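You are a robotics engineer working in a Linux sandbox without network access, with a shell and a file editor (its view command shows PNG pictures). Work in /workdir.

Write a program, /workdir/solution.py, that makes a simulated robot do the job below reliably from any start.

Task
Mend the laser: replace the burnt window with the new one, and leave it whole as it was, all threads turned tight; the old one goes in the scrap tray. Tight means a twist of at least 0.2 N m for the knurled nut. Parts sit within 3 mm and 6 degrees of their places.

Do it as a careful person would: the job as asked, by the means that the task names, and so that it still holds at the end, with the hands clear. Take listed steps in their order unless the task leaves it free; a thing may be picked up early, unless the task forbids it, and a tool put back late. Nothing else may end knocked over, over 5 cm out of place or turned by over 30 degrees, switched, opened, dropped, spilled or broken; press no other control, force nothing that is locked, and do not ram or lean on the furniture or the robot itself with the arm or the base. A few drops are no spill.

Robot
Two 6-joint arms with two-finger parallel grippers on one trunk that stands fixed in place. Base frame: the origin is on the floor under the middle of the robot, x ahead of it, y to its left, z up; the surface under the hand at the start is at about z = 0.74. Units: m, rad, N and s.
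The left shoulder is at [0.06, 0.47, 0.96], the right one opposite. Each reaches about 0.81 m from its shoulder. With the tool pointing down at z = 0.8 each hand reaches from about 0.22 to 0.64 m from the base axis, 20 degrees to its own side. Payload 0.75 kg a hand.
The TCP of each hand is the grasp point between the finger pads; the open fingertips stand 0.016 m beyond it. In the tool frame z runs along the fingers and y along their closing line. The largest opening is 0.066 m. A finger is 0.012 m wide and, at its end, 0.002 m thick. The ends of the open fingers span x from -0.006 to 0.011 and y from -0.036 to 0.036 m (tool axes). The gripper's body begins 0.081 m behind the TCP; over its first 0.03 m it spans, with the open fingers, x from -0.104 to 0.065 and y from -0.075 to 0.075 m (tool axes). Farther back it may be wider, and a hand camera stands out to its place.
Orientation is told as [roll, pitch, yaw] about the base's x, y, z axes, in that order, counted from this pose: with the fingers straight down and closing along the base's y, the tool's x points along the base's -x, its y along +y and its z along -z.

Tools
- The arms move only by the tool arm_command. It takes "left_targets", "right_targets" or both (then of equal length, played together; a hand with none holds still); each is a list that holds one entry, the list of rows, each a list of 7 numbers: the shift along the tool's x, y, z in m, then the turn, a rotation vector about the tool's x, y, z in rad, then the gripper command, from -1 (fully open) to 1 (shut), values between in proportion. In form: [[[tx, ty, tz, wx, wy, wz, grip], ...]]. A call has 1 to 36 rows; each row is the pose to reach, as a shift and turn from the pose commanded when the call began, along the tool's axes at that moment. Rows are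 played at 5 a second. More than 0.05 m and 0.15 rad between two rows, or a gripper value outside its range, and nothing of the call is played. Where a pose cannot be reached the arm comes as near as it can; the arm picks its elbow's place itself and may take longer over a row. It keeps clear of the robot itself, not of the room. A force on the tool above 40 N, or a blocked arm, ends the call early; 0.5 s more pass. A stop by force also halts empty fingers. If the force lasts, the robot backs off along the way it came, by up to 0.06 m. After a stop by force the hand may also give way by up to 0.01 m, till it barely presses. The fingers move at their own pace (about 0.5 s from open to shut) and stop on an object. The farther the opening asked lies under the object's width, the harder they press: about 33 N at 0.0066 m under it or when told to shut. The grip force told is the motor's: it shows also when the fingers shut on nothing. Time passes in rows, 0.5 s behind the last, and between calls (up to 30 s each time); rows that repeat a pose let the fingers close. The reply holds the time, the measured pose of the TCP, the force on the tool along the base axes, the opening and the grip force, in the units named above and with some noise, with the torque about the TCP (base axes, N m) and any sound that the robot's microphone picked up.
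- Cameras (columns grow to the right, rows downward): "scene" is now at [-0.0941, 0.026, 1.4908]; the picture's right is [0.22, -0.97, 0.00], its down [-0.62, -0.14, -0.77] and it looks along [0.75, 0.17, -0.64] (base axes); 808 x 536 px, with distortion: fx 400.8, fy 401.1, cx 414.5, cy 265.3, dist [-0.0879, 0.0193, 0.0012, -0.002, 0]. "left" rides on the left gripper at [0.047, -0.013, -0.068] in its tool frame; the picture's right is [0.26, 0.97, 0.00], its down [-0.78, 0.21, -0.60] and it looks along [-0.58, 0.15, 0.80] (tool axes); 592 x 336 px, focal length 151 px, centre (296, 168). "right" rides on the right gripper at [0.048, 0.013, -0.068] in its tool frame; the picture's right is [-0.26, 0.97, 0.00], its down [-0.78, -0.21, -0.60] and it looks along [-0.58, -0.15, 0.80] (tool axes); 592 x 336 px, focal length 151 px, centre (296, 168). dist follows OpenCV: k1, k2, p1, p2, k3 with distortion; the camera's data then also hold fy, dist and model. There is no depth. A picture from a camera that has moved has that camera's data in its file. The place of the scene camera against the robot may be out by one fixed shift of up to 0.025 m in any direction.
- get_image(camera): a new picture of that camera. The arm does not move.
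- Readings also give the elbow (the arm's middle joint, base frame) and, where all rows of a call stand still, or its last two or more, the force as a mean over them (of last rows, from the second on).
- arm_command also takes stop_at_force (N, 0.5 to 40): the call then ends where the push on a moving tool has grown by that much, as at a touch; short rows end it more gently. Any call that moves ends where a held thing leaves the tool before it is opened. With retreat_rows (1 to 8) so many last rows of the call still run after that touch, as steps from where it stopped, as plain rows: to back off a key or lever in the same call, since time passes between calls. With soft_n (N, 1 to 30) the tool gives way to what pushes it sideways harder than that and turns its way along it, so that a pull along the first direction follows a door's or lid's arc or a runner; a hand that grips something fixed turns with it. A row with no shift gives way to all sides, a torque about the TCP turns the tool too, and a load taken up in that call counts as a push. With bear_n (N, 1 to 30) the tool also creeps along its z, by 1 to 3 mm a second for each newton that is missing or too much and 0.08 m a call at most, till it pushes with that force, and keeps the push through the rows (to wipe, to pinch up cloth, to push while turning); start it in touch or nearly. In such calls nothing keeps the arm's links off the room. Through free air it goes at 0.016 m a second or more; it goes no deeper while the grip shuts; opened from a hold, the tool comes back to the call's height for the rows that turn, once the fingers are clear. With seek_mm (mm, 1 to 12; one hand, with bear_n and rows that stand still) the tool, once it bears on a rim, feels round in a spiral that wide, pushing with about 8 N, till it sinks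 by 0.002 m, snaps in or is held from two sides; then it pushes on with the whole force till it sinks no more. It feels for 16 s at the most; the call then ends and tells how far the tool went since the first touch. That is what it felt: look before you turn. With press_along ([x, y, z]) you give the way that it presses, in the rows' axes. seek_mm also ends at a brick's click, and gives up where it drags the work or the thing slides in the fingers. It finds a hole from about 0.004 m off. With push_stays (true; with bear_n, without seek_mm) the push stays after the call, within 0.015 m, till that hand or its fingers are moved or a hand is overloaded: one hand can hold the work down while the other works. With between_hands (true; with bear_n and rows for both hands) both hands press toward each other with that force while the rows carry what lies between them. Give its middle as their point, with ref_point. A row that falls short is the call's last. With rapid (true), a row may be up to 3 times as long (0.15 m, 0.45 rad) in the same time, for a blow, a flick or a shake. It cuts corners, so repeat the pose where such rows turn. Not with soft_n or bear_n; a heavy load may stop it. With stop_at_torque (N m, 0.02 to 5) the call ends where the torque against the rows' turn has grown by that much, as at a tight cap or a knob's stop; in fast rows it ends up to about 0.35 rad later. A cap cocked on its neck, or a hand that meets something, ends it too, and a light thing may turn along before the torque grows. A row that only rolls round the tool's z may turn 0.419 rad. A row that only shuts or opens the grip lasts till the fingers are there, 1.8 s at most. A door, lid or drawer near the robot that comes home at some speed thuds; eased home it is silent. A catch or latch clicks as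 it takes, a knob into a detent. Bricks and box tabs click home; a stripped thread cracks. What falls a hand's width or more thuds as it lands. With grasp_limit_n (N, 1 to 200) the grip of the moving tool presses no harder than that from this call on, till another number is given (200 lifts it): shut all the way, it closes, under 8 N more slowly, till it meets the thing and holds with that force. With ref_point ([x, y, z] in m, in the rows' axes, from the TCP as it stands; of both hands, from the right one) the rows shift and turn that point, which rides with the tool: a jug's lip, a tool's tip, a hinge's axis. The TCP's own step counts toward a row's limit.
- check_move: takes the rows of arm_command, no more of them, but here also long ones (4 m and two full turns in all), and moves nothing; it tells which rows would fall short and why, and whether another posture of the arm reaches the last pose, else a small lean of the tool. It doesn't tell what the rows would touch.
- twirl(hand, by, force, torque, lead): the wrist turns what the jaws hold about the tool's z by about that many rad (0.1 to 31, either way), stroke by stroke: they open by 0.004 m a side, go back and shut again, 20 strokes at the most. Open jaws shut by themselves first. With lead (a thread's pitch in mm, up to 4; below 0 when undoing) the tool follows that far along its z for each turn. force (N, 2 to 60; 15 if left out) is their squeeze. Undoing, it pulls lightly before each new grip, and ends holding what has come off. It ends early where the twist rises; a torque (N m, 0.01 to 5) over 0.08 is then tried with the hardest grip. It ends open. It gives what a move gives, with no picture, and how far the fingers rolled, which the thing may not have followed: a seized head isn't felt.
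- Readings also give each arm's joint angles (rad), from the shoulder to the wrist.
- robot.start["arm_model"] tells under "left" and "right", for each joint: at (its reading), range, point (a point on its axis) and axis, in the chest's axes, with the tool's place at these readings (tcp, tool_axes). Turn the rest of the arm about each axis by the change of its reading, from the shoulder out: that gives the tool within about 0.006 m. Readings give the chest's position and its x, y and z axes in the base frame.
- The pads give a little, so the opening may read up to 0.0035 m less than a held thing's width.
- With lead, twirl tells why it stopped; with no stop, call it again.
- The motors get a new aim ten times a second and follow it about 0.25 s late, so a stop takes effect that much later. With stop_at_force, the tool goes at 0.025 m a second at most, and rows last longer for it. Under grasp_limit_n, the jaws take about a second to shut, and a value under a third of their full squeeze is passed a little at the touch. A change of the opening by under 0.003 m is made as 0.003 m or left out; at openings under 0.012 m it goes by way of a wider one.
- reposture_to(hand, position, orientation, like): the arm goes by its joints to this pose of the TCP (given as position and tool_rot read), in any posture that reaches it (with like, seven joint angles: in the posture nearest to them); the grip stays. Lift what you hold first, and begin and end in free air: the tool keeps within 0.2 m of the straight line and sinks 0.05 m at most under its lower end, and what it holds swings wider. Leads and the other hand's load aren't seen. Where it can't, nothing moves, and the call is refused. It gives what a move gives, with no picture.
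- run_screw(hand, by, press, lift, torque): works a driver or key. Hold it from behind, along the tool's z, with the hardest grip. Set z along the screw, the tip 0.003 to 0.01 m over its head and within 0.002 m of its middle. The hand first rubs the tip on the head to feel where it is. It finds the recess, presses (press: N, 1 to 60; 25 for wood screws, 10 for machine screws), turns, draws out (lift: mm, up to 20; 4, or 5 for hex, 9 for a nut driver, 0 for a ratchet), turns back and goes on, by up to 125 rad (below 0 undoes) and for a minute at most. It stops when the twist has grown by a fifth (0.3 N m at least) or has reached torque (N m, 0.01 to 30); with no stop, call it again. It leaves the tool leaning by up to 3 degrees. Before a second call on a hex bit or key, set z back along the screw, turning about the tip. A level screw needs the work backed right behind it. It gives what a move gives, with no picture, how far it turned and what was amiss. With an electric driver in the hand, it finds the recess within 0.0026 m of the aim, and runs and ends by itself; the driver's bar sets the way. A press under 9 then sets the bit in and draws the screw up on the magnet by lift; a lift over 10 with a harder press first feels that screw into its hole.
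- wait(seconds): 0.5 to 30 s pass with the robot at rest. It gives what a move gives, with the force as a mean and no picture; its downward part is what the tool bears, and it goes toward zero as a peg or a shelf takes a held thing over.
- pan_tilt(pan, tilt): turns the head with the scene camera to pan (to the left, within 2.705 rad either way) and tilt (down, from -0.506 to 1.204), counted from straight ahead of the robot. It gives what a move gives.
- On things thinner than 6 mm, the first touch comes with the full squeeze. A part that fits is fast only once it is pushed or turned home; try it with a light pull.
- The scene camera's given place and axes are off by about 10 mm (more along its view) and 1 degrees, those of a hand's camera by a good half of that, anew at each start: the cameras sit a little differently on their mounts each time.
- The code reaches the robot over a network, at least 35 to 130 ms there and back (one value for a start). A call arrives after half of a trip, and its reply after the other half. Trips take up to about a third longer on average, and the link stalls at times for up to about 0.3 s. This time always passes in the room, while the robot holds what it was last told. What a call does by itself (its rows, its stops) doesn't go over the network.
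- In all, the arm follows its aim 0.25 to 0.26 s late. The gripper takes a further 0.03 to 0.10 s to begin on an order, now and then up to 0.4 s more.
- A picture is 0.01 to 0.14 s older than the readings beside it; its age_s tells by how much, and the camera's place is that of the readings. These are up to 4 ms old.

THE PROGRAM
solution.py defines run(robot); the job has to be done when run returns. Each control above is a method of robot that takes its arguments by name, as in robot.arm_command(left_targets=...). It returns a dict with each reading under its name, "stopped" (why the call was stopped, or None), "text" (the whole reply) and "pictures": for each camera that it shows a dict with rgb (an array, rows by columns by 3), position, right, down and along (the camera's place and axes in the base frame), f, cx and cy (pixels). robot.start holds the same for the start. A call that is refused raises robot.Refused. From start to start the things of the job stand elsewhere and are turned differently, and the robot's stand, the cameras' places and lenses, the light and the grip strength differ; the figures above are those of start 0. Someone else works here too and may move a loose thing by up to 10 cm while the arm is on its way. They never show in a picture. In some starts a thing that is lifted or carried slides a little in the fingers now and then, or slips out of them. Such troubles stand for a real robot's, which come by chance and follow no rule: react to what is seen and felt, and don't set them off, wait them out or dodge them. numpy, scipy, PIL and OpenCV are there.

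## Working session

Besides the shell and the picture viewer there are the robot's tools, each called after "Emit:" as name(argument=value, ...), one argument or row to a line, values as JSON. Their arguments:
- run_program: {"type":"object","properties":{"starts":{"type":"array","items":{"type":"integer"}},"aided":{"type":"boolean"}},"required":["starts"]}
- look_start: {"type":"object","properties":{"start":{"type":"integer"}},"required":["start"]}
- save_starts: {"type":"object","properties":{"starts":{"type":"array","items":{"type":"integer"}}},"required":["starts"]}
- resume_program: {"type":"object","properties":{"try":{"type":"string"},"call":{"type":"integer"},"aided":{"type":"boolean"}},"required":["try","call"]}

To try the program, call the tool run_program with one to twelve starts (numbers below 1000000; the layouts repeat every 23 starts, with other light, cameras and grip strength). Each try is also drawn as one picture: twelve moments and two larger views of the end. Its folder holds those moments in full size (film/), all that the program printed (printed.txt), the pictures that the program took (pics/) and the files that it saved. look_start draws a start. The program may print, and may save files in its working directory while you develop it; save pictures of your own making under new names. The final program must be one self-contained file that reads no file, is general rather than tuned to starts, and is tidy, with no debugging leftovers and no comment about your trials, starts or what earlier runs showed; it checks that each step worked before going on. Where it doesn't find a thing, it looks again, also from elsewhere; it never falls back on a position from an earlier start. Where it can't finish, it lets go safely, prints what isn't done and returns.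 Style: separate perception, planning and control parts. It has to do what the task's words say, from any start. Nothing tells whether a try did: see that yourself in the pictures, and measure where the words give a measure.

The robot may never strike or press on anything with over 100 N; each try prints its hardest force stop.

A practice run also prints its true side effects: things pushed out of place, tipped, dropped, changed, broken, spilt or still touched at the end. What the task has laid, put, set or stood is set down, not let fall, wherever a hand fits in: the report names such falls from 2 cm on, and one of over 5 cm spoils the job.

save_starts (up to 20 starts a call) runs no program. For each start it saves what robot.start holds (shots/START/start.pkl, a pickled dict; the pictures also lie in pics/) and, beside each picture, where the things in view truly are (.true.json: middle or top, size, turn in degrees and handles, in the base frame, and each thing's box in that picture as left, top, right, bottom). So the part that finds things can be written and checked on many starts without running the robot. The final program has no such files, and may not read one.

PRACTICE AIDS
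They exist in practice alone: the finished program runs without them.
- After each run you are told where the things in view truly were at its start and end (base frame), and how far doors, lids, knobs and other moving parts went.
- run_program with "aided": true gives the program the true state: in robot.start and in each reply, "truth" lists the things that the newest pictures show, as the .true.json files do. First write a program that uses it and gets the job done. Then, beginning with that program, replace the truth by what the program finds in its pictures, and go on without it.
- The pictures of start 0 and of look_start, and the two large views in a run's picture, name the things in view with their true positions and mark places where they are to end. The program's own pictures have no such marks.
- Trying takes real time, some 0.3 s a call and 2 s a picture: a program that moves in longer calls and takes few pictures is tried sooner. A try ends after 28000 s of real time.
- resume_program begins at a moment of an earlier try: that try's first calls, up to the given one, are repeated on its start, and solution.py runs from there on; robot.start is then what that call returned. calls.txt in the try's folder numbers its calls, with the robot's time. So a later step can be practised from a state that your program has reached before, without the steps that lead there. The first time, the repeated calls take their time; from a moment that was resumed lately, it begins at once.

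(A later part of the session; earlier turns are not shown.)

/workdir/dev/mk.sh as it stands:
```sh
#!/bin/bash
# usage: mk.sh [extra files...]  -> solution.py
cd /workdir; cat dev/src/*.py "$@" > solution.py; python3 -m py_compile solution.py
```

```bash
cd /workdir; cat dev/src/h_job.py; cat dev/dbg.py dev/dbg2.py dev/dbg3.py dev/tr.sh
```

```text
# ======================================================================
# The job
# ======================================================================

class Job:
    """Takes the steps in their order, and takes one again when it has not worked out."""

    TRIES = 6

    def __init__(self, robot):
        self.robot, self.bench, self.scout = robot, Bench(), Scout(robot)
        self.hands = [Hand(robot, side, self.bench) for side in ("left", "right")]
        bench = self.bench
        self.steps = [("lay the new window ready", self.lay_ready, bench.new)]
        self.steps += [(f"take off the {part.name}", self.take_off, part) for part in (*bench.nuts, bench.nozzle, bench.block)]
        self.steps += [("put the burnt window into the scrap tray", self.scrap, bench.burnt)]
        self.steps += [(f"put on the {part.name}", self.put_on, part) for part in (bench.new, bench.block, bench.nozzle)]
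        self.steps += [(f"screw the {nut.name} tight", self.screw_on, nut) for nut in bench.nuts]
        self.steps += [("leave the burnt window in the scrap tray", self.check_scrap, bench.burnt)]

    def run(self):
        try:
            self.prepare()
            while self.steps:
                self.persist(*self.steps[0])
                self.steps.pop(0)
            print("The laser is mended, and the burnt window lies in the scrap tray.")
        except (Trouble, self.robot.Refused) as trouble:
            print(f"Stopped: {trouble}. Not done: " + "; ".join(step[0] for step in self.steps) + ".")
        for hand in self.hands:
            self.clear_away(hand)

    # ---- knowing where things are

    def prepare(self):
        bench = self.bench
        for hand in self.hands:
            hand.arm.anchor()
            hand.rest()
        bench.place_laser(self.scout.find_laser(bench.laser_things(), bench.nozzle.seat))
        first = self.fitter(bench.nozzle)
        for hand in sorted(self.hands, key=lambda hand: hand is first):
            hand.calibrate()
            self.alone(hand).get_bearings()
        shift = pose((*-first.arm.offset[:2], 0))
        bench.place_laser(shift @ bench.laser)
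        self.scout.error = shift @ self.scout.error
        for hand in self.hands:
            hand.arm.believe(shift @ hand.arm.tool)
        for part in (bench.tray, bench.new):
            self.search(part)

    def survey(self):
        for hand in self.hands:
            hand.rest()
        view = self.scout.view()
        self.bench.bare = Overview(view).bare_table()
        return view

    def hand_views(self, part, P, heights):
        """Views of a place from the empty hands, the nearer one first."""
        for hand in self.nearest_first(P):
            for T in () if hand.load else self.bench.hovers(hand.arm, part, P, heights):
                yield self.alone(hand).look_from(T)

    def views(self, part, last):
        """The hands' views of the last known place of a part, and of those hidden from the scene camera."""
        x, y = self.bench.laser[:2, 3]
        places = [last[:2, 3], (0.26, 0.15), (0.26, -0.15), (x + 0.07, y - 0.12), (x + 0.07, y + 0.13), (0.4, 0.42), (0.4, -0.42)]
        for P in sorted((pose((*place, TABLE_Z)) for place in places), key=lambda P: apart(P, last)):
            yield from itertools.islice(self.hand_views(part, P, (0.2, 0.26)), 1)

    def inspect(self, part, guess):
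        """The pose of a part near a guess, however it lies; None if it is not there."""
        fits = [(0.6, None)]
        for view in itertools.islice(self.hand_views(part, guess, (0.1, 0.15, 0.22)), 3):
            view.screens += self.bench.things(part)
            fits.append(fit_fallen(view, part, guess, self.bench.laser))
            if fits[-1][0] > 0.74:
                break
        return max(fits, key=lambda fit: fit[0])[1]

    def search(self, part, last=None):
        """Finds out where a part lies; one that was lost over the laser may lie on top of that."""
        bench, rejected = self.bench, []
        heights = (0, bench.stack, STUD_TOP) if last is not None and apart(last, bench.laser) < 0.12 else (0,)
        last, scene = bench.laser if last is None else last, self.survey()
        for view in itertools.chain([scene], self.views(part, last)):
            for guess, plain in suspects(view, part, bench.things(part, bench.tray), heights, last):
                in_the_air = guess[2, 3] > TABLE_Z and apart(guess, bench.laser) > 0.075
                inspected = not plain and any(np.linalg.norm(gap(guess, other)[0]) < 0.02 for other in rejected)
                if in_the_air or inspected or unchanged(scene, part.without, part, guess, 0.1 if view is scene else 0.7):
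                    continue
                found = guess if plain else self.inspect(part, guess)
                if found is not None:
                    part.pose = found
                    return
                rejected.append(guess)
        raise Trouble(f"the {part.name} is nowhere to be seen")

    # ---- who does what

    def nearest_first(self, P):
        return sorted(self.hands, key=lambda hand: hand.arm.chain.radius(P) - 0.02 * hand.sign)

    def fitter(self, part):
        """The hand that is nearest to a part's seat."""
        return self.nearest_first(self.bench.seat(part))[0]

    def alone(self, hand):
        for other in self.hands:
            if other is not hand:
                other.rest()
        return hand

    def holder(self, part):
        return next((hand for hand in self.hands if hand.load is part), None)

    def laser_grip(self, part, P):
        """A grip on a part at P with which its fitter can also put it on the studs."""
        return next(self.bench.grips(self.fitter(part).arm, part, P, self.bench.suits_laser), None)

    def any_grip(self, part, P, suits=lambda part, grip: True):
        """The nearest hand that can get at a part at P, and its grip."""
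        choices = ((hand, grip) for hand in self.nearest_first(P) for grip in self.bench.grips(hand.arm, part, P, suits))
        return next(choices, None)

    def draw_out(self, part):
        """Pushes a plate over, or draws it aside, so that a hand can get at it."""
        for hand in self.nearest_first(part.pose) if part.kind is not NUT else ():
            for behind, shift in self.bench.topples(hand.arm, part) if on_edge(part.pose) else ():
                return self.alone(hand).topple(part, behind, shift)
            for press, shift in () if on_edge(part.pose) else self.bench.drags(hand.arm, part):
                if self.any_grip(part, shifted(part.pose, 0.7 * shift)):
                    return self.alone(hand).drag(part, press, shift)
        raise Trouble(f"no hand can get at the {part.name}")

    def get_hold(self, part):
        """The hand that holds a part, after picking it up if need be."""
        for _ in range(5):
            if self.holder(part):
                return self.holder(part)
            choice = self.any_grip(part, part.pose)
            if choice:
                self.alone(choice[0]).pick(part, choice[1])
            else:
                self.draw_out(part)
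                self.search(part, part.pose)
        raise Trouble(f"no hand gets a hold of the {part.name}")

    def reserved(self):
        """The spots that the heavy plates will need when they come off."""
        bench, taken = self.bench, []
        for plate in (plate for plate in (bench.nozzle, bench.block) if plate.seated):
            fitter = self.fitter(plate)
            spots = bench.spots(fitter.arm, plate, plate_grip(plate.kind, fitter.sign), taken)
            taken = taken + [(plate.half, spot) for spot in itertools.islice(spots, 1)]
        return taken

    def park(self, hand):
        """Sets a hand's load down where its fitter can take it, or a nut where it can be turned upright."""
        part, grip = hand.load, inverse(hand.hold)
        for attitude in ways_down(part.kind, grip):
            for reserved in (self.reserved(), []):
                for spot in self.bench.spots(hand.arm, part, grip, reserved, self.fitter(part) is not hand, attitude):
                    if tilt_of(spot) < 0.2 and self.laser_grip(part, settled(spot)) is not None:
                        return hand.lay(spot)
                    if tilt_of(spot) > 0.2 and self.any_grip(part, spot, lambda _, other: slant(other) < STEEPEST):
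                        return hand.lay(spot)
        raise Trouble(f"there is no room for the {part.name}")

    def is_ready(self, part):
        return self.bench.on_table(part) and self.laser_grip(part, part.pose) is not None

    def make_ready(self, part):
        """Moves a loose part by way of the table until its fitter can take it."""
        for _ in range(5):
            if not self.holder(part) and self.is_ready(part):
                return
            self.park(self.get_hold(part))
        raise Trouble(f"the {part.name} lies awkwardly")

    def fetch(self, part):
        """Gets a loose part into the hand that fits it."""
        fitter = self.fitter(part)
        for _ in range(4):
            if fitter.load is not part or not self.bench.suits_laser(part, inverse(fitter.hold)):
                self.make_ready(part)
                self.alone(fitter).pick(part, self.laser_grip(part, part.pose))
            if fitter.load is part:
                part.without = self.scout.view()
                return fitter
        raise Trouble(f"the fingers have no room at the {part.name}")

    # ---- the steps

    def lay_ready(self, part):
        """Moves a part within reach of its fitter, unless the whole laser is still in the way."""
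        if self.holder(part) or self.any_grip(part, part.pose):
            self.make_ready(part)
        self.survey()

    def take_off(self, part):
        if part.seated:
            part.without, hand = self.scout.view(), self.alone(self.fitter(part))
            hand.unscrew(part) if part.kind is NUT else hand.lift_off(part)
        self.make_ready(part)

    def scrap(self, part):
        if part.seated:
            self.alone(self.fitter(part)).lift_off(part)
        if self.holder(part) or not self.bench.in_tray(part):
            self.get_hold(part).lay_in_tray()

    def put_on(self, part):
        if not part.seated:
            self.fetch(part).put_on()

    def screw_on(self, nut):
        if not nut.seated:
            self.fetch(nut).start_nut()
        self.alone(self.fitter(nut)).tighten(nut)

    def check_scrap(self, part):
        if not self.holder(part):
            self.search(self.bench.tray)
            self.search(part, part.pose)
        self.scrap(part)

    # ---- when a step has not worked out

    def persist(self, name, step, part):
        for attempt in range(self.TRIES):
            try:
                if attempt:
                    self.recover(part)
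                return step(part)
            except Trouble as trouble:
                if attempt == self.TRIES - 1:
                    raise
                print(f"Could not yet {name}: {trouble}.")

    def recover(self, part):
        """Gets the hands into free air and finds out where the part is now."""
        bench, hand = self.bench, self.holder(part)
        if hand and hand.holds():
            if apart(hand.arm.tool @ hand.hold, bench.seat(part)) < 0.01 and part.kind is not NUT:
                hand.slide_off()
            part.seated, part.pose = False, None
            if apart(hand.arm.tool, bench.laser) > 0.1:
                self.search(bench.tray)
            return
        last = hand.arm.tool if hand else part.pose
        for hand in self.hands:
            hand.let_go()
            hand.rise()
        if last is None or apart(last, bench.laser) < 0.1:
            part.seated = self.alone(self.fitter(part)).sees_seated(part)
        if part.seated:
            part.pose = bench.seat(part)
        else:
            part.pose = last
            self.search(bench.tray)
            self.search(part, last)
            scene = self.scout.view()
            for other in bench.loose(part, bench.tray):
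                if apart(other.pose, part.pose) < 0.2 and not unchanged(scene, part.without, other, other.pose):
                    with suppress(Trouble):
                        self.search(other, other.pose)

    def clear_away(self, hand):
        """Sets down whatever is still held, and takes the hand away."""
        for move in (lambda: hand.holds() and self.park(hand), hand.let_go, hand.rest):
            try:
                move()
            except (Trouble, self.robot.Refused) as trouble:
                print(f"While clearing away: {trouble}.")


def run(robot):
    Job(robot).run()
import pickle, time
np.set_printoptions(precision=1, suppress=True, linewidth=220)
LOGF = open('log.txt', 'w')
def log(*a):
    LOGF.write(' '.join(str(x) for x in a)+'\n'); LOGF.flush()
PICS = []
class Spy:
    def __init__(s, robot):
        s._r = robot; s.start = robot.start; s.Refused = robot.Refused; s.n = 0; s.last = robot.start; s.truth = robot.start.get('truth')
    def __getattr__(s, name):
        f = getattr(s._r, name)
        def call(**k):
            s.n += 1
            try: r = f(**k)
            except Exception as e:
                log(f'#{s.n} {name} REFUSED', e); raise
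            if r.get('truth'): s.truth = r['truth']
            if name == 'get_image':
                log(f'#{s.n} image', k['camera'])
                PICS.append(dict(n=s.n, cam=k['camera'], pic={a: b for a, b in r['pictures'][k['camera']].items() if a != 'rgb'}, read={a: b for a, b in s.last.items() if a not in ('pictures', 'text', 'truth')}, truth=r.get('truth')))
                pickle.dump(PICS, open('pics.pkl', 'wb'))
                return r
            if 'left_position' not in r:
                log(f'#{s.n} {name}', r['text'][:300]); return r
            s.last = r
            side = k.get('hand') or ('right' if 'right_targets' in k else 'left')
            o = {a: b for a, b in k.items() if not a.endswith('targets') and a != 'hand'}
            rows = k.get(side + '_targets')
            mv = '' if not rows else f'{len(rows[0])}r {np.array(rows[0][-1][:3])*1000} g{rows[0][-1][6]:.2f}'
            extra = [l for l in r['text'].split('\n') if l and not l.startswith(('time_s', 'left_', 'right_', 'chest', 'head', 'left joints', 'right joints', 'stopped', 'stops so far'))]
            g = lambda n: np.array(r[f'{side}_{n}'])
            log(f"#{s.n} t{r['time_s']:.0f} {name[:3]} {side[0]} {mv} {o or ''} p{g('position')*1000} r{np.degrees(g('tool_rot'))} F{g('wrist_force')} T{(g('wrist_torque')*100).round()} w{g('width')*1000:.1f} gf{g('gripper_force')}", r['stopped'] or '', extra or '')
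            return r
        return call

def _wrap(cls, name, show):
    f = getattr(cls, name)
    def g(self, *a, **k):
        n = SPY[0].n
        try: r = f(self, *a, **k)
        except Trouble as e:
            if not getattr(e, 'told', 0): e.told = 1; log(f'!! TROUBLE in {name}: {e}')
            raise
        try: s = show(self, r, SPY[0].n-n, *a, **k)
        except Exception as e: s = f'SHOWFAIL {name} {e}'
        if s: log(s)
        return r
    setattr(cls, name, g)
SPY = []
def _tr(part=None):
    return [(t['name'][:4], (np.array(t['centre'])*1000).round().tolist(), t['yaw'], t['tilt']) for t in SPY[0].truth or [] if 'centre' in t and (part is None or t['name'].split()[-1] == part.name.split()[-1])]
_P = lambda T: None if T is None else f'{T[:3,3]*1000} {turn_of(T[:3,:3])/DEG}'
_wrap(Fit, '__init__', lambda s, r, n, *a, **k: f'   fit {s.score:.2f} {s.count} ' + (f'{s.change[:3]/DEG} {s.change[3:]*1000}' if s.count else ''))
_wrap(Eye, 'sight', lambda s, r, n, *a, **k: f'  sight {r} twist {turn_of(s.arm.twist)/DEG} offset {s.arm.offset*1000}')
_wrap(Arm, 'settle', lambda s, r, n, g, *a, **k: f'  settle {r} {n} {gap(s.tool, g)[0]*1000} {gap(s.tool, g)[1]/DEG} st {s.chain.stretch(s.reading):.3f}')
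_wrap(Hand, '_check_hold', lambda s, r, n, *a: f'  held {_P(s.arm.tool @ s.hold)} in {s.hold[:3,3]*1000} {_tr(s.load)}')
_wrap(Hand, '_sight', lambda s, r, n, *a, **k: s.load and f'  toseat {gap(s.bench.seat(s.load), s.arm.tool @ s.hold)[0]*1000} tilt {tilt_of(s.arm.tool @ s.hold)/DEG:.1f}')
_wrap(Hand, '_find', lambda s, r, n, p, *a: f'  found {_P(p.pose)} {_tr(p)}')
_wrap(Hand, '_touch_down', lambda s, r, n, *a: f'  touch {r*1000:.1f} {n}')
_wrap(Hand, '_comes_free', lambda s, r, n, *a: f'  free {r} {n}')
_wrap(Hand, '_twist_home', lambda s, r, n, *a: f'  twist {r} {n} {s.arm.twisting:.2f}')
_wrap(Hand, '_grip', lambda s, r, n, p, g, o: f'  grip {s.arm.opening*1000:.1f} {gap(s.arm.tool, g)[0]*1000} {n}')
_wrap(Hand, 'sees_seated', lambda s, r, n, *a: f'  seated {r}')
_wrap(Job, 'inspect', lambda s, r, n, p, g: f'= inspect {_P(g)} -> {_P(r)} {_tr(p)}')
_wrap(Job, 'search', lambda s, r, n, p, *a: f'= search {p.name} {_P(p.pose)} {_tr(p)}')
for _n in 'calibrate get_bearings topple drag pick lay lay_in_tray lift_off put_on unscrew start_nut tighten'.split():
    _wrap(Hand, _n, lambda s, r, n, *a, _n=_n: f'= {_n} {s.arm.side} done in {n}')
FITS = []
_NAMES = {id(v): k for k, v in dict(BODY=BODY, NUT=NUT.shape, NOZZLE=NOZZLE.shape, BLOCK=BLOCK.shape, WINDOW=WINDOW.shape, TRAY=TRAY.shape, STUD_END=STUD_END, FALLEN_NUT=FALLEN_NUT).items()}
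def _raw(things): return [(_NAMES.get(id(sh)) or [(s.corners, s.planes) for s in sh if hasattr(s, 'planes')], T) for sh, T in things]
def _keep(s, r, n, *a, **k):
    if s.things:
        FITS.append(dict(n=SPY[0].n, camera=s.view.camera, screens=_raw(s.view.screens), things=_raw(s.things), pivot=s.pivot, doubt=s.doubt, tries=a[4] if len(a) > 4 else 4, score=s.score, motion=s.motion))
        pickle.dump(FITS, open('fits.pkl', 'wb'))
_wrap(Fit, '__init__', _keep)
def _dump(job, failed=False):
    b = job.bench
    state = dict(without=[p.without and job.steps[0][2] is p and cv2.imencode('.jpg', p.without.rgb, [cv2.IMWRITE_JPEG_QUALITY, 93])[1].tobytes() for p in b.parts], failed=failed, loads=[(h.load and b.parts.index(h.load), h.hold) for h in job.hands], steps=len(job.steps), laser=b.laser, bare=np.packbits(b.bare), error=job.scout.error, parts=[(p.pose, p.seated, p.half_turns) for p in b.parts],
                 hands=[(h.eye.mount, {k: getattr(h.arm, k) for k in 'twist offset order aim sag play grip mass'.split()}) for h in job.hands])
    import zlib, base64
    open(f'state{len(job.steps):02d}_{SPY[0].n}.py', 'w').write('STATE=' + repr(base64.b64encode(zlib.compress(pickle.dumps(state)))) + '\n')
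def _restore(job):
    import zlib, base64
    s = pickle.loads(zlib.decompress(base64.b64decode(STATE))); b = job.bench
    b.laser = s['laser']; b.bare = np.unpackbits(s['bare'])[:190*420].reshape(190, 420).astype(bool); job.scout.error = s['error']
    for p, v in zip(b.parts, s['parts']): p.pose, p.seated, p.half_turns = v
    for h, (m, d) in zip(job.hands, s['hands']): h.eye.mount = m; h.arm.__dict__.update(d)
    job.steps[:] = job.steps[-s['steps']:]
    for h, (i, hold) in zip(job.hands, s.get('loads', ())): h.load, h.hold = i and b.parts[i], hold
    for p, w in zip(b.parts, s.get('without', ())):
        if w: p.without = View(dict(rgb=cv2.imdecode(np.frombuffer(w, np.uint8), 1), f=1, cx=0, cy=0), np.eye(4))
    if s.get('failed'):
        name, step, part = job.steps[0]; first = [1]
        def again(part):
            if first: first.pop(); raise Trouble('resumed')
            return step(part)
        job.steps[0] = (name, again, part)
_recover = Job.recover
def _r2(job, part):
    h = job.hands[0]
    with suppress(Trouble): h.arm._play([h.arm.order], [h.arm.grip])
    _dump(job, True); log(f'-- RECOVER state{len(job.steps):02d}_{SPY[0].n}')
    return _recover(job, part)
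Job.recover = _r2
JOB = []
_persist = Job.persist
def _p2(job, name, step, part):
    h = job.hands[0]; h.arm._play([h.arm.order], [h.arm.grip])
    _dump(job); log(f'== STEP {job.steps[0][0]} t={SPY[0].last["time_s"]:.0f} real={time.time()-T0:.0f}')
    return _persist(job, name, step, part)
Job.persist = _p2
T0 = time.time()
if 'STATE' in globals(): Job.prepare = _restore
_print = print
def print(*a): log('PRINT', *a); _print(*a)
def run(robot):
    SPY.append(Spy(robot))
    JOB.append(Job(SPY[0]))
    try: (MAIN if 'MAIN' in globals() else Job.run)(JOB[0])
    except Exception:
        import traceback; t = traceback.format_exc(); log(t); _print('CRASH', t[-300:])
    log(f'== END real={time.time()-T0:.0f}')
# practice only: lets go of the load now and then, to exercise the recovery
DROP = dict(rng=np.random.default_rng(), left=3, rate=0.005, kinds=None)
_plain_play = Arm._play
def _dropping(self, orders, grips, **o):
    hand = next(h for h in JOB[0].hands if h.arm is self); rng = DROP['rng']
    if hand.load and DROP['left'] and min(grips) > 0.9 and len(orders) > 5 and not o and (not DROP['kinds'] or hand.load.name.split()[-1] in DROP['kinds']) \
            and rng.random() < DROP['rate'] * len(orders) and (orders[0] - orders[-1])[:ROLL].any():
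        k = int(rng.integers(0, len(orders) - 3))
        P = self.as_true(self.chain.tool(orders[k] - self.sag)[0]) @ hand.hold
        if P[2, 3] > TABLE_Z + 0.03:
            DROP['left'] -= 1
            log(f'-- DROP {hand.load.name} at {P[:3,3]*1000}')
            with suppress(Trouble): _plain_play(self, orders[:k + 3], [1.0] * k + [grip_for(hand.load.kind.width + 0.004)] * 3)
            self.order = self.order; self.aim = self.angles
            with suppress(Trouble): _plain_play(self, [self.order] * 2, [1.0] * 2)
            if self.opening < 0.005: raise Slipped('dropped for practice')
            raise Blocked('dropped for practice, caught')
    return _plain_play(self, orders, grips, **o)
Arm._play = _dropping
#!/bin/bash
# tr.sh run k before [after]: log lines around the k-th TROUBLE
f=/workdir/runs/$1/log.txt; n=$(grep -n "TROUBLE" $f | sed -n "$2p" | cut -d: -f1)
sed -n "$((n-$3)),$((n+${4:-0}))p" $f | grep -v "^PRINT" | sed -E 's/ +/ /g; s/\[ /[/g; s/ T\[[^]]*\]//; s/ gf[0-9.]+//' | cut -c1-${W:-210}
```

```bash
cd /workdir; for s in 299 301 303 304 310; do ls runs/046_start$s/state*; grep -n "DROP\|RECOVER\|TROUBLE" runs/046_start$s/log.txt | cut -c1-150; done; dev/mk.sh dev/dbg.py runs/046_start299/state10_329.py dev/dbg2.py
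```

```text
runs/046_start299/state02_715.py
runs/046_start299/state02_773.py
runs/046_start299/state02_809.py
runs/046_start299/state02_846.py
runs/046_start299/state02_883.py
runs/046_start299/state02_921.py
runs/046_start299/state03_617.py
runs/046_start299/state04_578.py
runs/046_start299/state05_515.py
runs/046_start299/state06_469.py
runs/046_start299/state07_435.py
runs/046_start299/state08_400.py
runs/046_start299/state09_363.py
runs/046_start299/state10_240.py
runs/046_start299/state10_329.py
runs/046_start299/state11_152.py
runs/046_start299/state12_114.py
runs/046_start299/state12_49.py
runs/046_start299/state12_69.py
runs/046_start299/state12_91.py
99:-- DROP new window at [ 444.9 -115.1  920.4]
102:!! TROUBLE in lay: dropped for practice
105:-- RECOVER state12_69
148:-- DROP new window at [ 462.7 -139.8  772.2]
151:!! TROUBLE in lay: dropped for practice
154:-- RECOVER state12_91
193:!! TROUBLE in lay: it slipped out of the fingers
196:-- RECOVER state12_114
495:-- DROP right nut at [434.1 -47.6 943.6]
498:!! TROUBLE in lay: dropped for practice
501:-- RECOVER state10_329
1305:!! TROUBLE in tighten: the fingers miss the right nut
1308:-- RECOVER state02_773
1408:-- RECOVER state02_809
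1509:-- RECOVER state02_846
1610:-- RECOVER state02_883
1712:-- RECOVER state02_921
runs/046_start301/state11_155.py
runs/046_start301/state11_218.py
runs/046_start301/state11_251.py
runs/046_start301/state11_284.py
runs/046_start301/state11_317.py
runs/046_start301/state11_79.py
runs/046_start301/state12_49.py
220:-- DROP left nut at [434.8  69.6 941. ]
223:!! TROUBLE in lay: dropped for practice
226:-- RECOVER state11_155
395:!! TROUBLE in _find: the left nut is not where it was
398:-- RECOVER state11_218
482:!! TROUBLE in _find: the left nut is not where it was
485:-- RECOVER state11_251
569:!! TROUBLE in _find: the left nut is not where it was
572:-- RECOVER state11_284
656:!! TROUBLE in _find: the left nut is not where it was
659:-- RECOVER state11_317
743:!! TROUBLE in _find: the left nut is not where it was
runs/046_start303/state11_158.py
runs/046_start303/state11_193.py
runs/046_start303/state11_231.py
runs/046_start303/state11_269.py
runs/046_start303/state11_307.py
runs/046_start303/state11_78.py
runs/046_start303/state12_51.py
runs/046_start303/state12_70.py
100:-- DROP new window at [339.2 -85.1 919.3]
103:!! TROUBLE in lay: dropped for practice
106:-- RECOVER state12_70
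226:-- DROP left nut at [421.2  87.2 964.4]
229:!! TROUBLE in lay: dropped for practice
232:-- RECOVER state11_158
331:-- RECOVER state11_193
433:-- RECOVER state11_231
535:-- RECOVER state11_269
637:-- RECOVER state11_307
runs/046_start304/state10_162.py
runs/046_start304/state10_257.py
runs/046_start304/state10_298.py
runs/046_start304/state10_343.py
runs/046_start304/state10_387.py
runs/046_start304/state10_431.py
runs/046_start304/state11_82.py
runs/046_start304/state12_53.py
357:-- DROP right nut at [460.3  93.7 933.4]
360:!! TROUBLE in lay: dropped for practice
363:-- RECOVER state10_257
488:-- RECOVER state10_298
617:-- RECOVER state10_343
745:-- RECOVER state10_387
873:-- RECOVER state10_431
runs/046_start310/state10_168.py
runs/046_start310/state10_252.py
runs/046_start310/state10_295.py
runs/046_start310/state10_325.py
runs/046_start310/state10_354.py
runs/046_start310/state10_372.py
runs/046_start310/state11_76.py
runs/046_start310/state12_49.py
352:-- DROP right nut at [434.6 -44.2 945.6]
355:!! TROUBLE in lay: dropped for practice
358:-- RECOVER state10_252
465:!! TROUBLE in lay: it slipped out of the fingers
468:-- RECOVER state10_295
538:-- RECOVER state10_325
623:-- RECOVER state10_354
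669:-- RECOVER state10_372
```

```bash
cd /workdir; cp -r dev/src dev/src_047; echo "DROP.update(kinds=['nut'], left=2, rate=0.012)" > dev/dbg4.py; dev/mk.sh dev/dbg.py dev/dbg2.py dev/dbg3.py dev/dbg4.py
```

```text
(no output)
```

Emit:
run_program(
  starts=[311,312,313,314,315,316,317,318,319,320,321,322],
  aided=true,
)

```text
start 311: the program ran to its end; ended at 1390 s after 775 calls; force stops 0; side effects: none; picture: runs/047_start311/film.png
truly, at the start (base frame, m): new window middle [0.542, -0.178, 0.75], turned -111.0 degrees; air jet block middle [0.443, 0.01, 0.84], turned -90.0 degrees; copper nozzle middle [0.443, 0.01, 0.865], turned -90.0 degrees; knurled nut middle [0.443, 0.058, 0.868], turned -90.0 degrees; knurled nut middle [0.443, -0.038, 0.868], turned -90.0 degrees; burnt window middle [0.443, 0.01, 0.826], turned -90.0 degrees; scrap tray top [0.448, 0.28, 0.744], turned -90.0 degrees; scrap tray middle [0.448, 0.28, 0.755], turned -90.0 degrees; clean pad middle [0.533, -0.239, 0.742], turned -77.0 degrees
truly, at the end (base frame, m): new window middle [0.444, 0.009, 0.826], turned -90.0 degrees; air jet block middle [0.444, 0.009, 0.84], turned -90.0 degrees; copper nozzle middle [0.444, 0.009, 0.865], turned -90.0 degrees; knurled nut middle [0.443, 0.058, 0.868], turned 31.0 degrees; knurled nut middle [0.443, -0.038, 0.868], turned 33.0 degrees; burnt window middle [0.451, 0.281, 0.75], turned -91.0 degrees; scrap tray top [0.448, 0.28, 0.744], turned -90.0 degrees; scrap tray middle [0.448, 0.28, 0.755], turned -90.0 degrees; clean pad middle [0.533, -0.239, 0.742], turned -77.0 degrees
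Could not yet screw the left nut tight: dropped for practice, caught.
Could not yet screw the left nut tight: dropped for practice, caught.
The laser is mended, and the burnt window lies in the scrap tray.

start 312: the program ran to its end; ended at 2115 s after 1170 calls; force stops 0; side effects: none; picture: runs/047_start312/film.png
truly, at the start (base frame, m): new window middle [0.403, -0.287, 0.75], turned 90.0 degrees; air jet block middle [0.443, 0.01, 0.84], turned -90.0 degrees; copper nozzle middle [0.443, 0.01, 0.865], turned -90.0 degrees; knurled nut middle [0.443, 0.058, 0.868], turned -90.0 degrees; knurled nut middle [0.443, -0.038, 0.868], turned -90.0 degrees; burnt window middle [0.443, 0.01, 0.826], turned -90.0 degrees; scrap tray top [0.448, 0.28, 0.744], turned -90.0 degrees; scrap tray middle [0.448, 0.28, 0.755], turned -90.0 degrees; clean pad middle [0.362, -0.259, 0.742], turned -77.0 degrees
truly, at the end (base frame, m): new window middle [0.443, 0.009, 0.826], turned 90.0 degrees; air jet block middle [0.444, 0.009, 0.84], turned -90.0 degrees; copper nozzle middle [0.444, 0.009, 0.865], turned -90.0 degrees; knurled nut middle [0.443, 0.058, 0.868], turned 25.0 degrees; knurled nut middle [0.443, -0.038, 0.868], turned 167.0 degrees; burnt window middle [0.449, 0.28, 0.75], turned -91.0 degrees; scrap tray top [0.448, 0.28, 0.744], turned -90.0 degrees; clean pad middle [0.361, -0.26, 0.742], turned -76.0 degrees; scrap tray middle [0.448, 0.28, 0.755], turned -90.0 degrees
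Could not yet take off the right nut: dropped for practice.
Could not yet take off the right nut: the right nut is not where it was.
Could not yet take off the right nut: it slipped out of the fingers.
Could not yet take off the right nut: dropped for practice.
Could not yet take off the right nut: the right nut lies awkwardly.
The laser is mended, and the burnt window lies in the scrap tray.

start 313: the program ran to its end; ended at 1345 s after 743 calls; force stops 0; side effects: none; picture: runs/047_start313/film.png
truly, at the start (base frame, m): new window middle [0.549, -0.061, 0.749], turned -98.0 degrees; air jet block middle [0.493, 0.11, 0.84], turned -90.0 degrees; copper nozzle middle [0.493, 0.11, 0.865], turned -90.0 degrees; knurled nut middle [0.493, 0.158, 0.868], turned -90.0 degrees; knurled nut middle [0.493, 0.062, 0.868], turned -90.0 degrees; burnt window middle [0.493, 0.11, 0.826], turned -90.0 degrees; scrap tray top [0.498, 0.38, 0.744], turned -90.0 degrees; clean pad middle [0.488, -0.13, 0.742], turned -92.0 degrees
truly, at the end (base frame, m): new window middle [0.494, 0.109, 0.826], turned -90.0 degrees; air jet block middle [0.494, 0.109, 0.84], turned -90.0 degrees; copper nozzle middle [0.494, 0.109, 0.865], turned -90.0 degrees; knurled nut middle [0.493, 0.158, 0.868], turned 26.0 degrees; knurled nut middle [0.493, 0.062, 0.868], turned 60.0 degrees; burnt window middle [0.499, 0.383, 0.75], turned -90.0 degrees; scrap tray top [0.498, 0.38, 0.744], turned -90.0 degrees; scrap tray middle [0.498, 0.38, 0.755], turned -90.0 degrees
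The laser is mended, and the burnt window lies in the scrap tray.

start 314: the program ran to its end; ended at 898 s after 434 calls; force stops 0; side effects: none; picture: runs/047_start314/film.png
truly, at the start (base frame, m): new window middle [0.423, -0.187, 0.749], turned 14.0 degrees; air jet block middle [0.443, 0.01, 0.84], turned -90.0 degrees; copper nozzle middle [0.443, 0.01, 0.865], turned -90.0 degrees; knurled nut middle [0.443, 0.058, 0.868], turned -90.0 degrees; knurled nut middle [0.443, -0.038, 0.868], turned -90.0 degrees; burnt window middle [0.443, 0.01, 0.826], turned -90.0 degrees; scrap tray top [0.448, 0.28, 0.744], turned -90.0 degrees; clean pad middle [0.394, -0.285, 0.742], turned -125.0 degrees; scrap tray middle [0.448, 0.28, 0.755], turned -90.0 degrees; leaflet middle [0.698, -0.043, 0.873], turned -80.0 degrees
truly, at the end (base frame, m): new window middle [0.306, -0.03, 0.746], turned 88.0 degrees; air jet block middle [0.443, 0.01, 0.84], turned -90.0 degrees; copper nozzle middle [0.443, 0.01, 0.865], turned -90.0 degrees; knurled nut middle [0.441, 0.156, 0.753], turned 101.0 degrees; knurled nut middle [0.343, -0.044, 0.753], turned 46.0 degrees; burnt window middle [0.443, 0.01, 0.826], turned -90.0 degrees; scrap tray top [0.448, 0.28, 0.744], turned -90.0 degrees; clean pad middle [0.394, -0.285, 0.742], turned -125.0 degrees; scrap tray middle [0.448, 0.28, 0.755], turned -90.0 degrees
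Could not yet take off the right nut: dropped for practice.
Could not yet take off the right nut: dropped for practice.
Could not yet take off the right nut: the right nut is not where it was.
Could not yet take off the right nut: the right nut is not where it was.
Could not yet take off the right nut: the right nut is not where it was.
Stopped: the right nut is not where it was. Not done: take off the right nut; take off the nozzle; take off the air jet block; put the burnt window into the scrap tray; put on the new window; put on the air jet block; put on the nozzle; screw the left nut tight; screw the right nut tight; leave the burnt window in the scrap tray.

start 315: the program ran to its end; ended at 914 s after 420 calls; force stops 0; side effects: none; picture: runs/047_start315/film.png
truly, at the start (base frame, m): new window middle [0.305, -0.217, 0.746], turned -38.0 degrees; air jet block middle [0.443, 0.01, 0.84], turned -90.0 degrees; copper nozzle middle [0.443, 0.01, 0.865], turned -90.0 degrees; knurled nut middle [0.443, 0.058, 0.868], turned -90.0 degrees; knurled nut middle [0.443, -0.038, 0.868], turned -90.0 degrees; burnt window middle [0.443, 0.01, 0.826], turned -90.0 degrees; scrap tray top [0.448, 0.28, 0.744], turned -90.0 degrees; clean pad middle [0.428, -0.24, 0.742], turned -90.0 degrees; scrap tray middle [0.448, 0.28, 0.755], turned -90.0 degrees
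truly, at the end (base frame, m): new window middle [0.304, -0.012, 0.746], turned -92.0 degrees; air jet block middle [0.443, 0.01, 0.84], turned -90.0 degrees; copper nozzle middle [0.443, 0.01, 0.865], turned -90.0 degrees; knurled nut middle [0.383, 0.144, 0.752], turned 75.0 degrees; knurled nut middle [0.443, -0.038, 0.868], turned -90.0 degrees; burnt window middle [0.443, 0.01, 0.826], turned -90.0 degrees; scrap tray top [0.448, 0.28, 0.744], turned -90.0 degrees; scrap tray middle [0.448, 0.28, 0.755], turned -90.0 degrees; clean pad middle [0.428, -0.24, 0.742], turned -90.0 degrees
Could not yet take off the left nut: dropped for practice.
Could not yet take off the left nut: the left arm did not get through.
Could not yet take off the left nut: there is no room for the left nut.
Could not yet take off the left nut: dropped for practice.
Could not yet take off the left nut: the left nut is nowhere to be seen.
Stopped: the left nut is nowhere to be seen. Not done: take off the left nut; take off the right nut; take off the nozzle; take off the air jet block; put the burnt window into the scrap tray; put on the new window; put on the air jet block; put on the nozzle; screw the left nut tight; screw the right nut tight; leave the burnt window in the scrap tray.

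start 316: the program ran to its end; ended at 653 s after 324 calls; force stops 0; side effects: none; picture: runs/047_start316/film.png
truly, at the start (base frame, m): new window middle [0.321, -0.063, 0.75], turned 114.0 degrees; air jet block middle [0.443, 0.01, 0.84], turned -90.0 degrees; copper nozzle middle [0.443, 0.01, 0.865], turned -90.0 degrees; knurled nut middle [0.443, 0.058, 0.868], turned -90.0 degrees; knurled nut middle [0.443, -0.038, 0.868], turned -90.0 degrees; burnt window middle [0.443, 0.01, 0.826], turned -90.0 degrees; scrap tray top [0.448, 0.28, 0.744], turned -90.0 degrees; clean pad middle [0.321, -0.112, 0.742], turned -89.0 degrees; scrap tray middle [0.448, 0.28, 0.755], turned -90.0 degrees
truly, at the end (base frame, m): new window middle [0.295, 0.097, 0.746], turned 90.0 degrees; air jet block middle [0.443, 0.01, 0.84], turned -90.0 degrees; copper nozzle middle [0.443, 0.01, 0.865], turned -90.0 degrees; knurled nut middle [0.379, 0.14, 0.753], turned 99.0 degrees; knurled nut middle [0.368, -0.538, 0.755], turned -116.0 degrees; burnt window middle [0.443, 0.01, 0.826], turned -90.0 degrees; scrap tray top [0.448, 0.28, 0.744], turned -90.0 degrees; scrap tray middle [0.448, 0.28, 0.755], turned -90.0 degrees; clean pad middle [0.321, -0.112, 0.742], turned -89.0 degrees
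Could not yet take off the right nut: dropped for practice.
Could not yet take off the right nut: there is no room for the right nut.
Could not yet take off the right nut: there is no room for the right nut.
Could not yet take off the right nut: there is no room for the right nut.
Could not yet take off the right nut: there is no room for the right nut.
Stopped: there is no room for the right nut. Not done: take off the right nut; take off the nozzle; take off the air jet block; put the burnt window into the scrap tray; put on the new window; put on the air jet block; put on the nozzle; screw the left nut tight; screw the right nut tight; leave the burnt window in the scrap tray.
While clearing away: there is no room for the right nut.

start 317: the program ran to its end; ended at 1708 s after 897 calls; force stops 0; side effects: none; picture: runs/047_start317/film.png
truly, at the start (base frame, m): new window middle [0.302, -0.156, 0.746], turned -136.0 degrees; air jet block middle [0.443, 0.01, 0.84], turned -90.0 degrees; copper nozzle middle [0.443, 0.01, 0.865], turned -90.0 degrees; knurled nut middle [0.443, 0.058, 0.868], turned -90.0 degrees; knurled nut middle [0.443, -0.038, 0.868], turned -90.0 degrees; burnt window middle [0.443, 0.01, 0.826], turned -90.0 degrees; scrap tray top [0.448, 0.28, 0.744], turned -90.0 degrees; scrap tray middle [0.448, 0.28, 0.755], turned -90.0 degrees; clean pad middle [0.428, -0.24, 0.742], turned -90.0 degrees; leaflet middle [0.713, 0.086, 0.873], turned -85.0 degrees
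truly, at the end (base frame, m): new window middle [0.444, 0.009, 0.826], turned 90.0 degrees; air jet block middle [0.444, 0.009, 0.84], turned -90.0 degrees; copper nozzle middle [0.443, 0.01, 0.865], turned -90.0 degrees; knurled nut middle [0.443, 0.058, 0.868], turned -149.0 degrees; knurled nut middle [0.443, -0.038, 0.868], turned 29.0 degrees; burnt window middle [0.451, 0.279, 0.75], turned -90.0 degrees; scrap tray top [0.448, 0.28, 0.744], turned -90.0 degrees; scrap tray middle [0.448, 0.28, 0.755], turned -90.0 degrees; clean pad middle [0.428, -0.24, 0.742], turned -90.0 degrees
Could not yet take off the left nut: dropped for practice.
Could not yet take off the left nut: there is no room for the left nut.
Could not yet take off the left nut: dropped for practice.
Could not yet put on the air jet block: the air jet block is not where it was.
Could not yet put on the nozzle: it slipped out of the fingers.
The laser is mended, and the burnt window lies in the scrap tray.

start 318: the program ran to its end; ended at 1528 s after 864 calls; force stops 0; side effects: none; picture: runs/047_start318/film.png
truly, at the start (base frame, m): new window middle [0.292, -0.016, 0.746], turned -58.0 degrees; air jet block middle [0.443, 0.01, 0.84], turned -90.0 degrees; copper nozzle middle [0.443, 0.01, 0.865], turned -90.0 degrees; knurled nut middle [0.443, 0.058, 0.868], turned -90.0 degrees; knurled nut middle [0.443, -0.038, 0.868], turned -90.0 degrees; burnt window middle [0.443, 0.01, 0.826], turned -90.0 degrees; scrap tray top [0.448, 0.28, 0.744], turned -90.0 degrees; clean pad middle [0.428, -0.24, 0.742], turned -90.0 degrees; scrap tray middle [0.448, 0.28, 0.755], turned -90.0 degrees
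truly, at the end (base frame, m): new window middle [0.444, 0.009, 0.826], turned 90.0 degrees; air jet block middle [0.444, 0.009, 0.84], turned -90.0 degrees; copper nozzle middle [0.444, 0.009, 0.865], turned -90.0 degrees; knurled nut middle [0.443, 0.058, 0.868], turned -75.0 degrees; knurled nut middle [0.443, -0.038, 0.868], turned 30.0 degrees; burnt window middle [0.451, 0.28, 0.75], turned -90.0 degrees; scrap tray top [0.448, 0.28, 0.744], turned -90.0 degrees; scrap tray middle [0.448, 0.28, 0.755], turned -90.0 degrees; clean pad middle [0.428, -0.24, 0.742], turned -90.0 degrees
Could not yet take off the left nut: dropped for practice.
Could not yet take off the left nut: dropped for practice.
Could not yet put on the air jet block: the air jet block is not where it was.
Could not yet put on the air jet block: it slipped out of the fingers.
The laser is mended, and the burnt window lies in the scrap tray.

start 319: the program ran to its end; ended at 1441 s after 813 calls; force stops 1, the hardest at 40 N; side effects: none; picture: runs/047_start319/film.png
truly, at the start (base frame, m): new window middle [0.312, -0.013, 0.746], turned -138.0 degrees; air jet block middle [0.443, 0.11, 0.84], turned -90.0 degrees; copper nozzle middle [0.443, 0.11, 0.865], turned -90.0 degrees; knurled nut middle [0.443, 0.158, 0.868], turned -90.0 degrees; knurled nut middle [0.443, 0.062, 0.868], turned -90.0 degrees; burnt window middle [0.443, 0.11, 0.826], turned -90.0 degrees; scrap tray top [0.448, 0.38, 0.744], turned -90.0 degrees; scrap tray middle [0.448, 0.38, 0.755], turned -90.0 degrees; clean pad middle [0.428, -0.14, 0.742], turned -90.0 degrees
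truly, at the end (base frame, m): new window middle [0.443, 0.11, 0.826], turned 90.0 degrees; air jet block middle [0.444, 0.109, 0.84], turned -90.0 degrees; copper nozzle middle [0.443, 0.109, 0.865], turned -90.0 degrees; knurled nut middle [0.443, 0.158, 0.868], turned 15.0 degrees; knurled nut middle [0.382, 0.259, 0.753], turned 134.0 degrees; burnt window middle [0.451, 0.381, 0.75], turned -91.0 degrees; scrap tray top [0.448, 0.38, 0.744], turned -90.0 degrees; scrap tray middle [0.448, 0.38, 0.755], turned -90.0 degrees; clean pad middle [0.428, -0.14, 0.742], turned -90.0 degrees
Could not yet take off the right nut: dropped for practice.
Could not yet take off the right nut: dropped for practice.
Could not yet screw the right nut tight: the right nut does not go onto the studs.
Could not yet screw the right nut tight: the right nut does not go onto the studs.
Could not yet screw the right nut tight: it does not show between the fingers.
Could not yet screw the right nut tight: it does not show between the fingers.
Could not yet screw the right nut tight: something lies under the right nut.
Stopped: it does not show between the fingers. Not done: screw the right nut tight; leave the burnt window in the scrap tray.
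While clearing away: it does not show between the fingers.

start 320: the program ran to its end; ended at 1485 s after 811 calls; force stops 0; side effects: none; picture: runs/047_start320/film.png
truly, at the start (base frame, m): new window middle [0.333, -0.001, 0.75], turned -123.0 degrees; air jet block middle [0.493, 0.11, 0.84], turned -90.0 degrees; copper nozzle middle [0.493, 0.11, 0.865], turned -90.0 degrees; knurled nut middle [0.493, 0.158, 0.868], turned -90.0 degrees; knurled nut middle [0.493, 0.062, 0.868], turned -90.0 degrees; burnt window middle [0.493, 0.11, 0.826], turned -90.0 degrees; scrap tray top [0.498, 0.38, 0.744], turned -90.0 degrees; clean pad middle [0.337, -0.055, 0.742], turned -94.0 degrees
truly, at the end (base frame, m): new window middle [0.494, 0.11, 0.826], turned -90.0 degrees; air jet block middle [0.494, 0.109, 0.84], turned -90.0 degrees; copper nozzle middle [0.494, 0.109, 0.865], turned -90.0 degrees; knurled nut middle [0.493, 0.158, 0.868], turned 28.0 degrees; knurled nut middle [0.493, 0.062, 0.868], turned -151.0 degrees; burnt window middle [0.501, 0.382, 0.75], turned -90.0 degrees; scrap tray top [0.498, 0.38, 0.744], turned -90.0 degrees; scrap tray middle [0.498, 0.38, 0.755], turned -90.0 degrees
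Could not yet take off the right nut: dropped for practice.
Could not yet take off the right nut: dropped for practice.
The laser is mended, and the burnt window lies in the scrap tray.

start 321: the program ran to its end; ended at 1170 s after 518 calls; force stops 0; side effects: none; picture: runs/047_start321/film.png
truly, at the start (base frame, m): new window middle [0.438, -0.294, 0.75], turned 135.0 degrees; air jet block middle [0.443, 0.01, 0.84], turned -90.0 degrees; copper nozzle middle [0.443, 0.01, 0.865], turned -90.0 degrees; knurled nut middle [0.443, 0.058, 0.868], turned -90.0 degrees; knurled nut middle [0.443, -0.038, 0.868], turned -90.0 degrees; burnt window middle [0.443, 0.01, 0.826], turned -90.0 degrees; scrap tray top [0.448, 0.28, 0.744], turned -90.0 degrees; clean pad middle [0.409, -0.257, 0.742], turned -104.0 degrees; scrap tray middle [0.448, 0.28, 0.755], turned -90.0 degrees; leaflet middle [0.674, -0.11, 0.873], turned -83.0 degrees
truly, at the end (base frame, m): new window middle [0.306, -0.023, 0.746], turned 89.0 degrees; air jet block middle [0.443, 0.01, 0.84], turned -90.0 degrees; copper nozzle middle [0.443, 0.01, 0.865], turned -90.0 degrees; knurled nut middle [0.173, 0.29, 0.752], turned 32.0 degrees; knurled nut middle [0.443, -0.038, 0.868], turned -90.0 degrees; burnt window middle [0.443, 0.01, 0.826], turned -90.0 degrees; scrap tray top [0.448, 0.28, 0.744], turned -90.0 degrees; clean pad middle [0.409, -0.257, 0.742], turned -104.0 degrees; scrap tray middle [0.448, 0.28, 0.755], turned -90.0 degrees
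Could not yet take off the left nut: dropped for practice.
Could not yet take off the left nut: the left nut is not where it was.
Could not yet take off the left nut: the left nut is nowhere to be seen.
Could not yet take off the left nut: the left nut is nowhere to be seen.
Could not yet take off the left nut: the left nut is nowhere to be seen.
Stopped: the left nut is nowhere to be seen. Not done: take off the left nut; take off the right nut; take off the nozzle; take off the air jet block; put the burnt window into the scrap tray; put on the new window; put on the air jet block; put on the nozzle; screw the left nut tight; screw the right nut tight; leave the burnt window in the scrap tray.

start 322: the program ran to its end; ended at 1520 s after 670 calls; force stops 0; side effects: head nut1 on the floor; picture: runs/047_start322/film.png
truly, at the start (base frame, m): new window middle [0.55, -0.143, 0.746], turned 44.0 degrees; air jet block middle [0.443, 0.01, 0.84], turned -90.0 degrees; copper nozzle middle [0.443, 0.01, 0.865], turned -90.0 degrees; knurled nut middle [0.443, 0.058, 0.868], turned -90.0 degrees; knurled nut middle [0.443, -0.038, 0.868], turned -90.0 degrees; burnt window middle [0.443, 0.01, 0.826], turned -90.0 degrees; scrap tray top [0.448, 0.28, 0.744], turned -90.0 degrees; scrap tray middle [0.448, 0.28, 0.755], turned -90.0 degrees; clean pad middle [0.428, -0.24, 0.742], turned -90.0 degrees
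truly, at the end (base frame, m): new window middle [0.304, -0.033, 0.746], turned 89.0 degrees; air jet block middle [0.443, 0.01, 0.84], turned -90.0 degrees; copper nozzle middle [0.443, 0.01, 0.865], turned -90.0 degrees; knurled nut middle [0.383, 0.129, 0.753], turned 102.0 degrees; burnt window middle [0.443, 0.01, 0.826], turned -90.0 degrees; scrap tray top [0.448, 0.28, 0.744], turned -90.0 degrees; scrap tray middle [0.448, 0.28, 0.755], turned -90.0 degrees; clean pad middle [0.428, -0.24, 0.742], turned -90.0 degrees
Could not yet take off the right nut: dropped for practice.
Could not yet take off the right nut: the right nut is not where it was.
Could not yet take off the right nut: the right nut is nowhere to be seen.
Could not yet take off the right nut: the right nut is nowhere to be seen.
Could not yet take off the right nut: the right nut is nowhere to be seen.
Stopped: the right nut is nowhere to be seen. Not done: take off the right nut; take off the nozzle; take off the air jet block; put the burnt window into the scrap tray; put on the new window; put on the air jet block; put on the nozzle; screw the left nut tight; screw the right nut tight; leave the burnt window in the scrap tray.
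```

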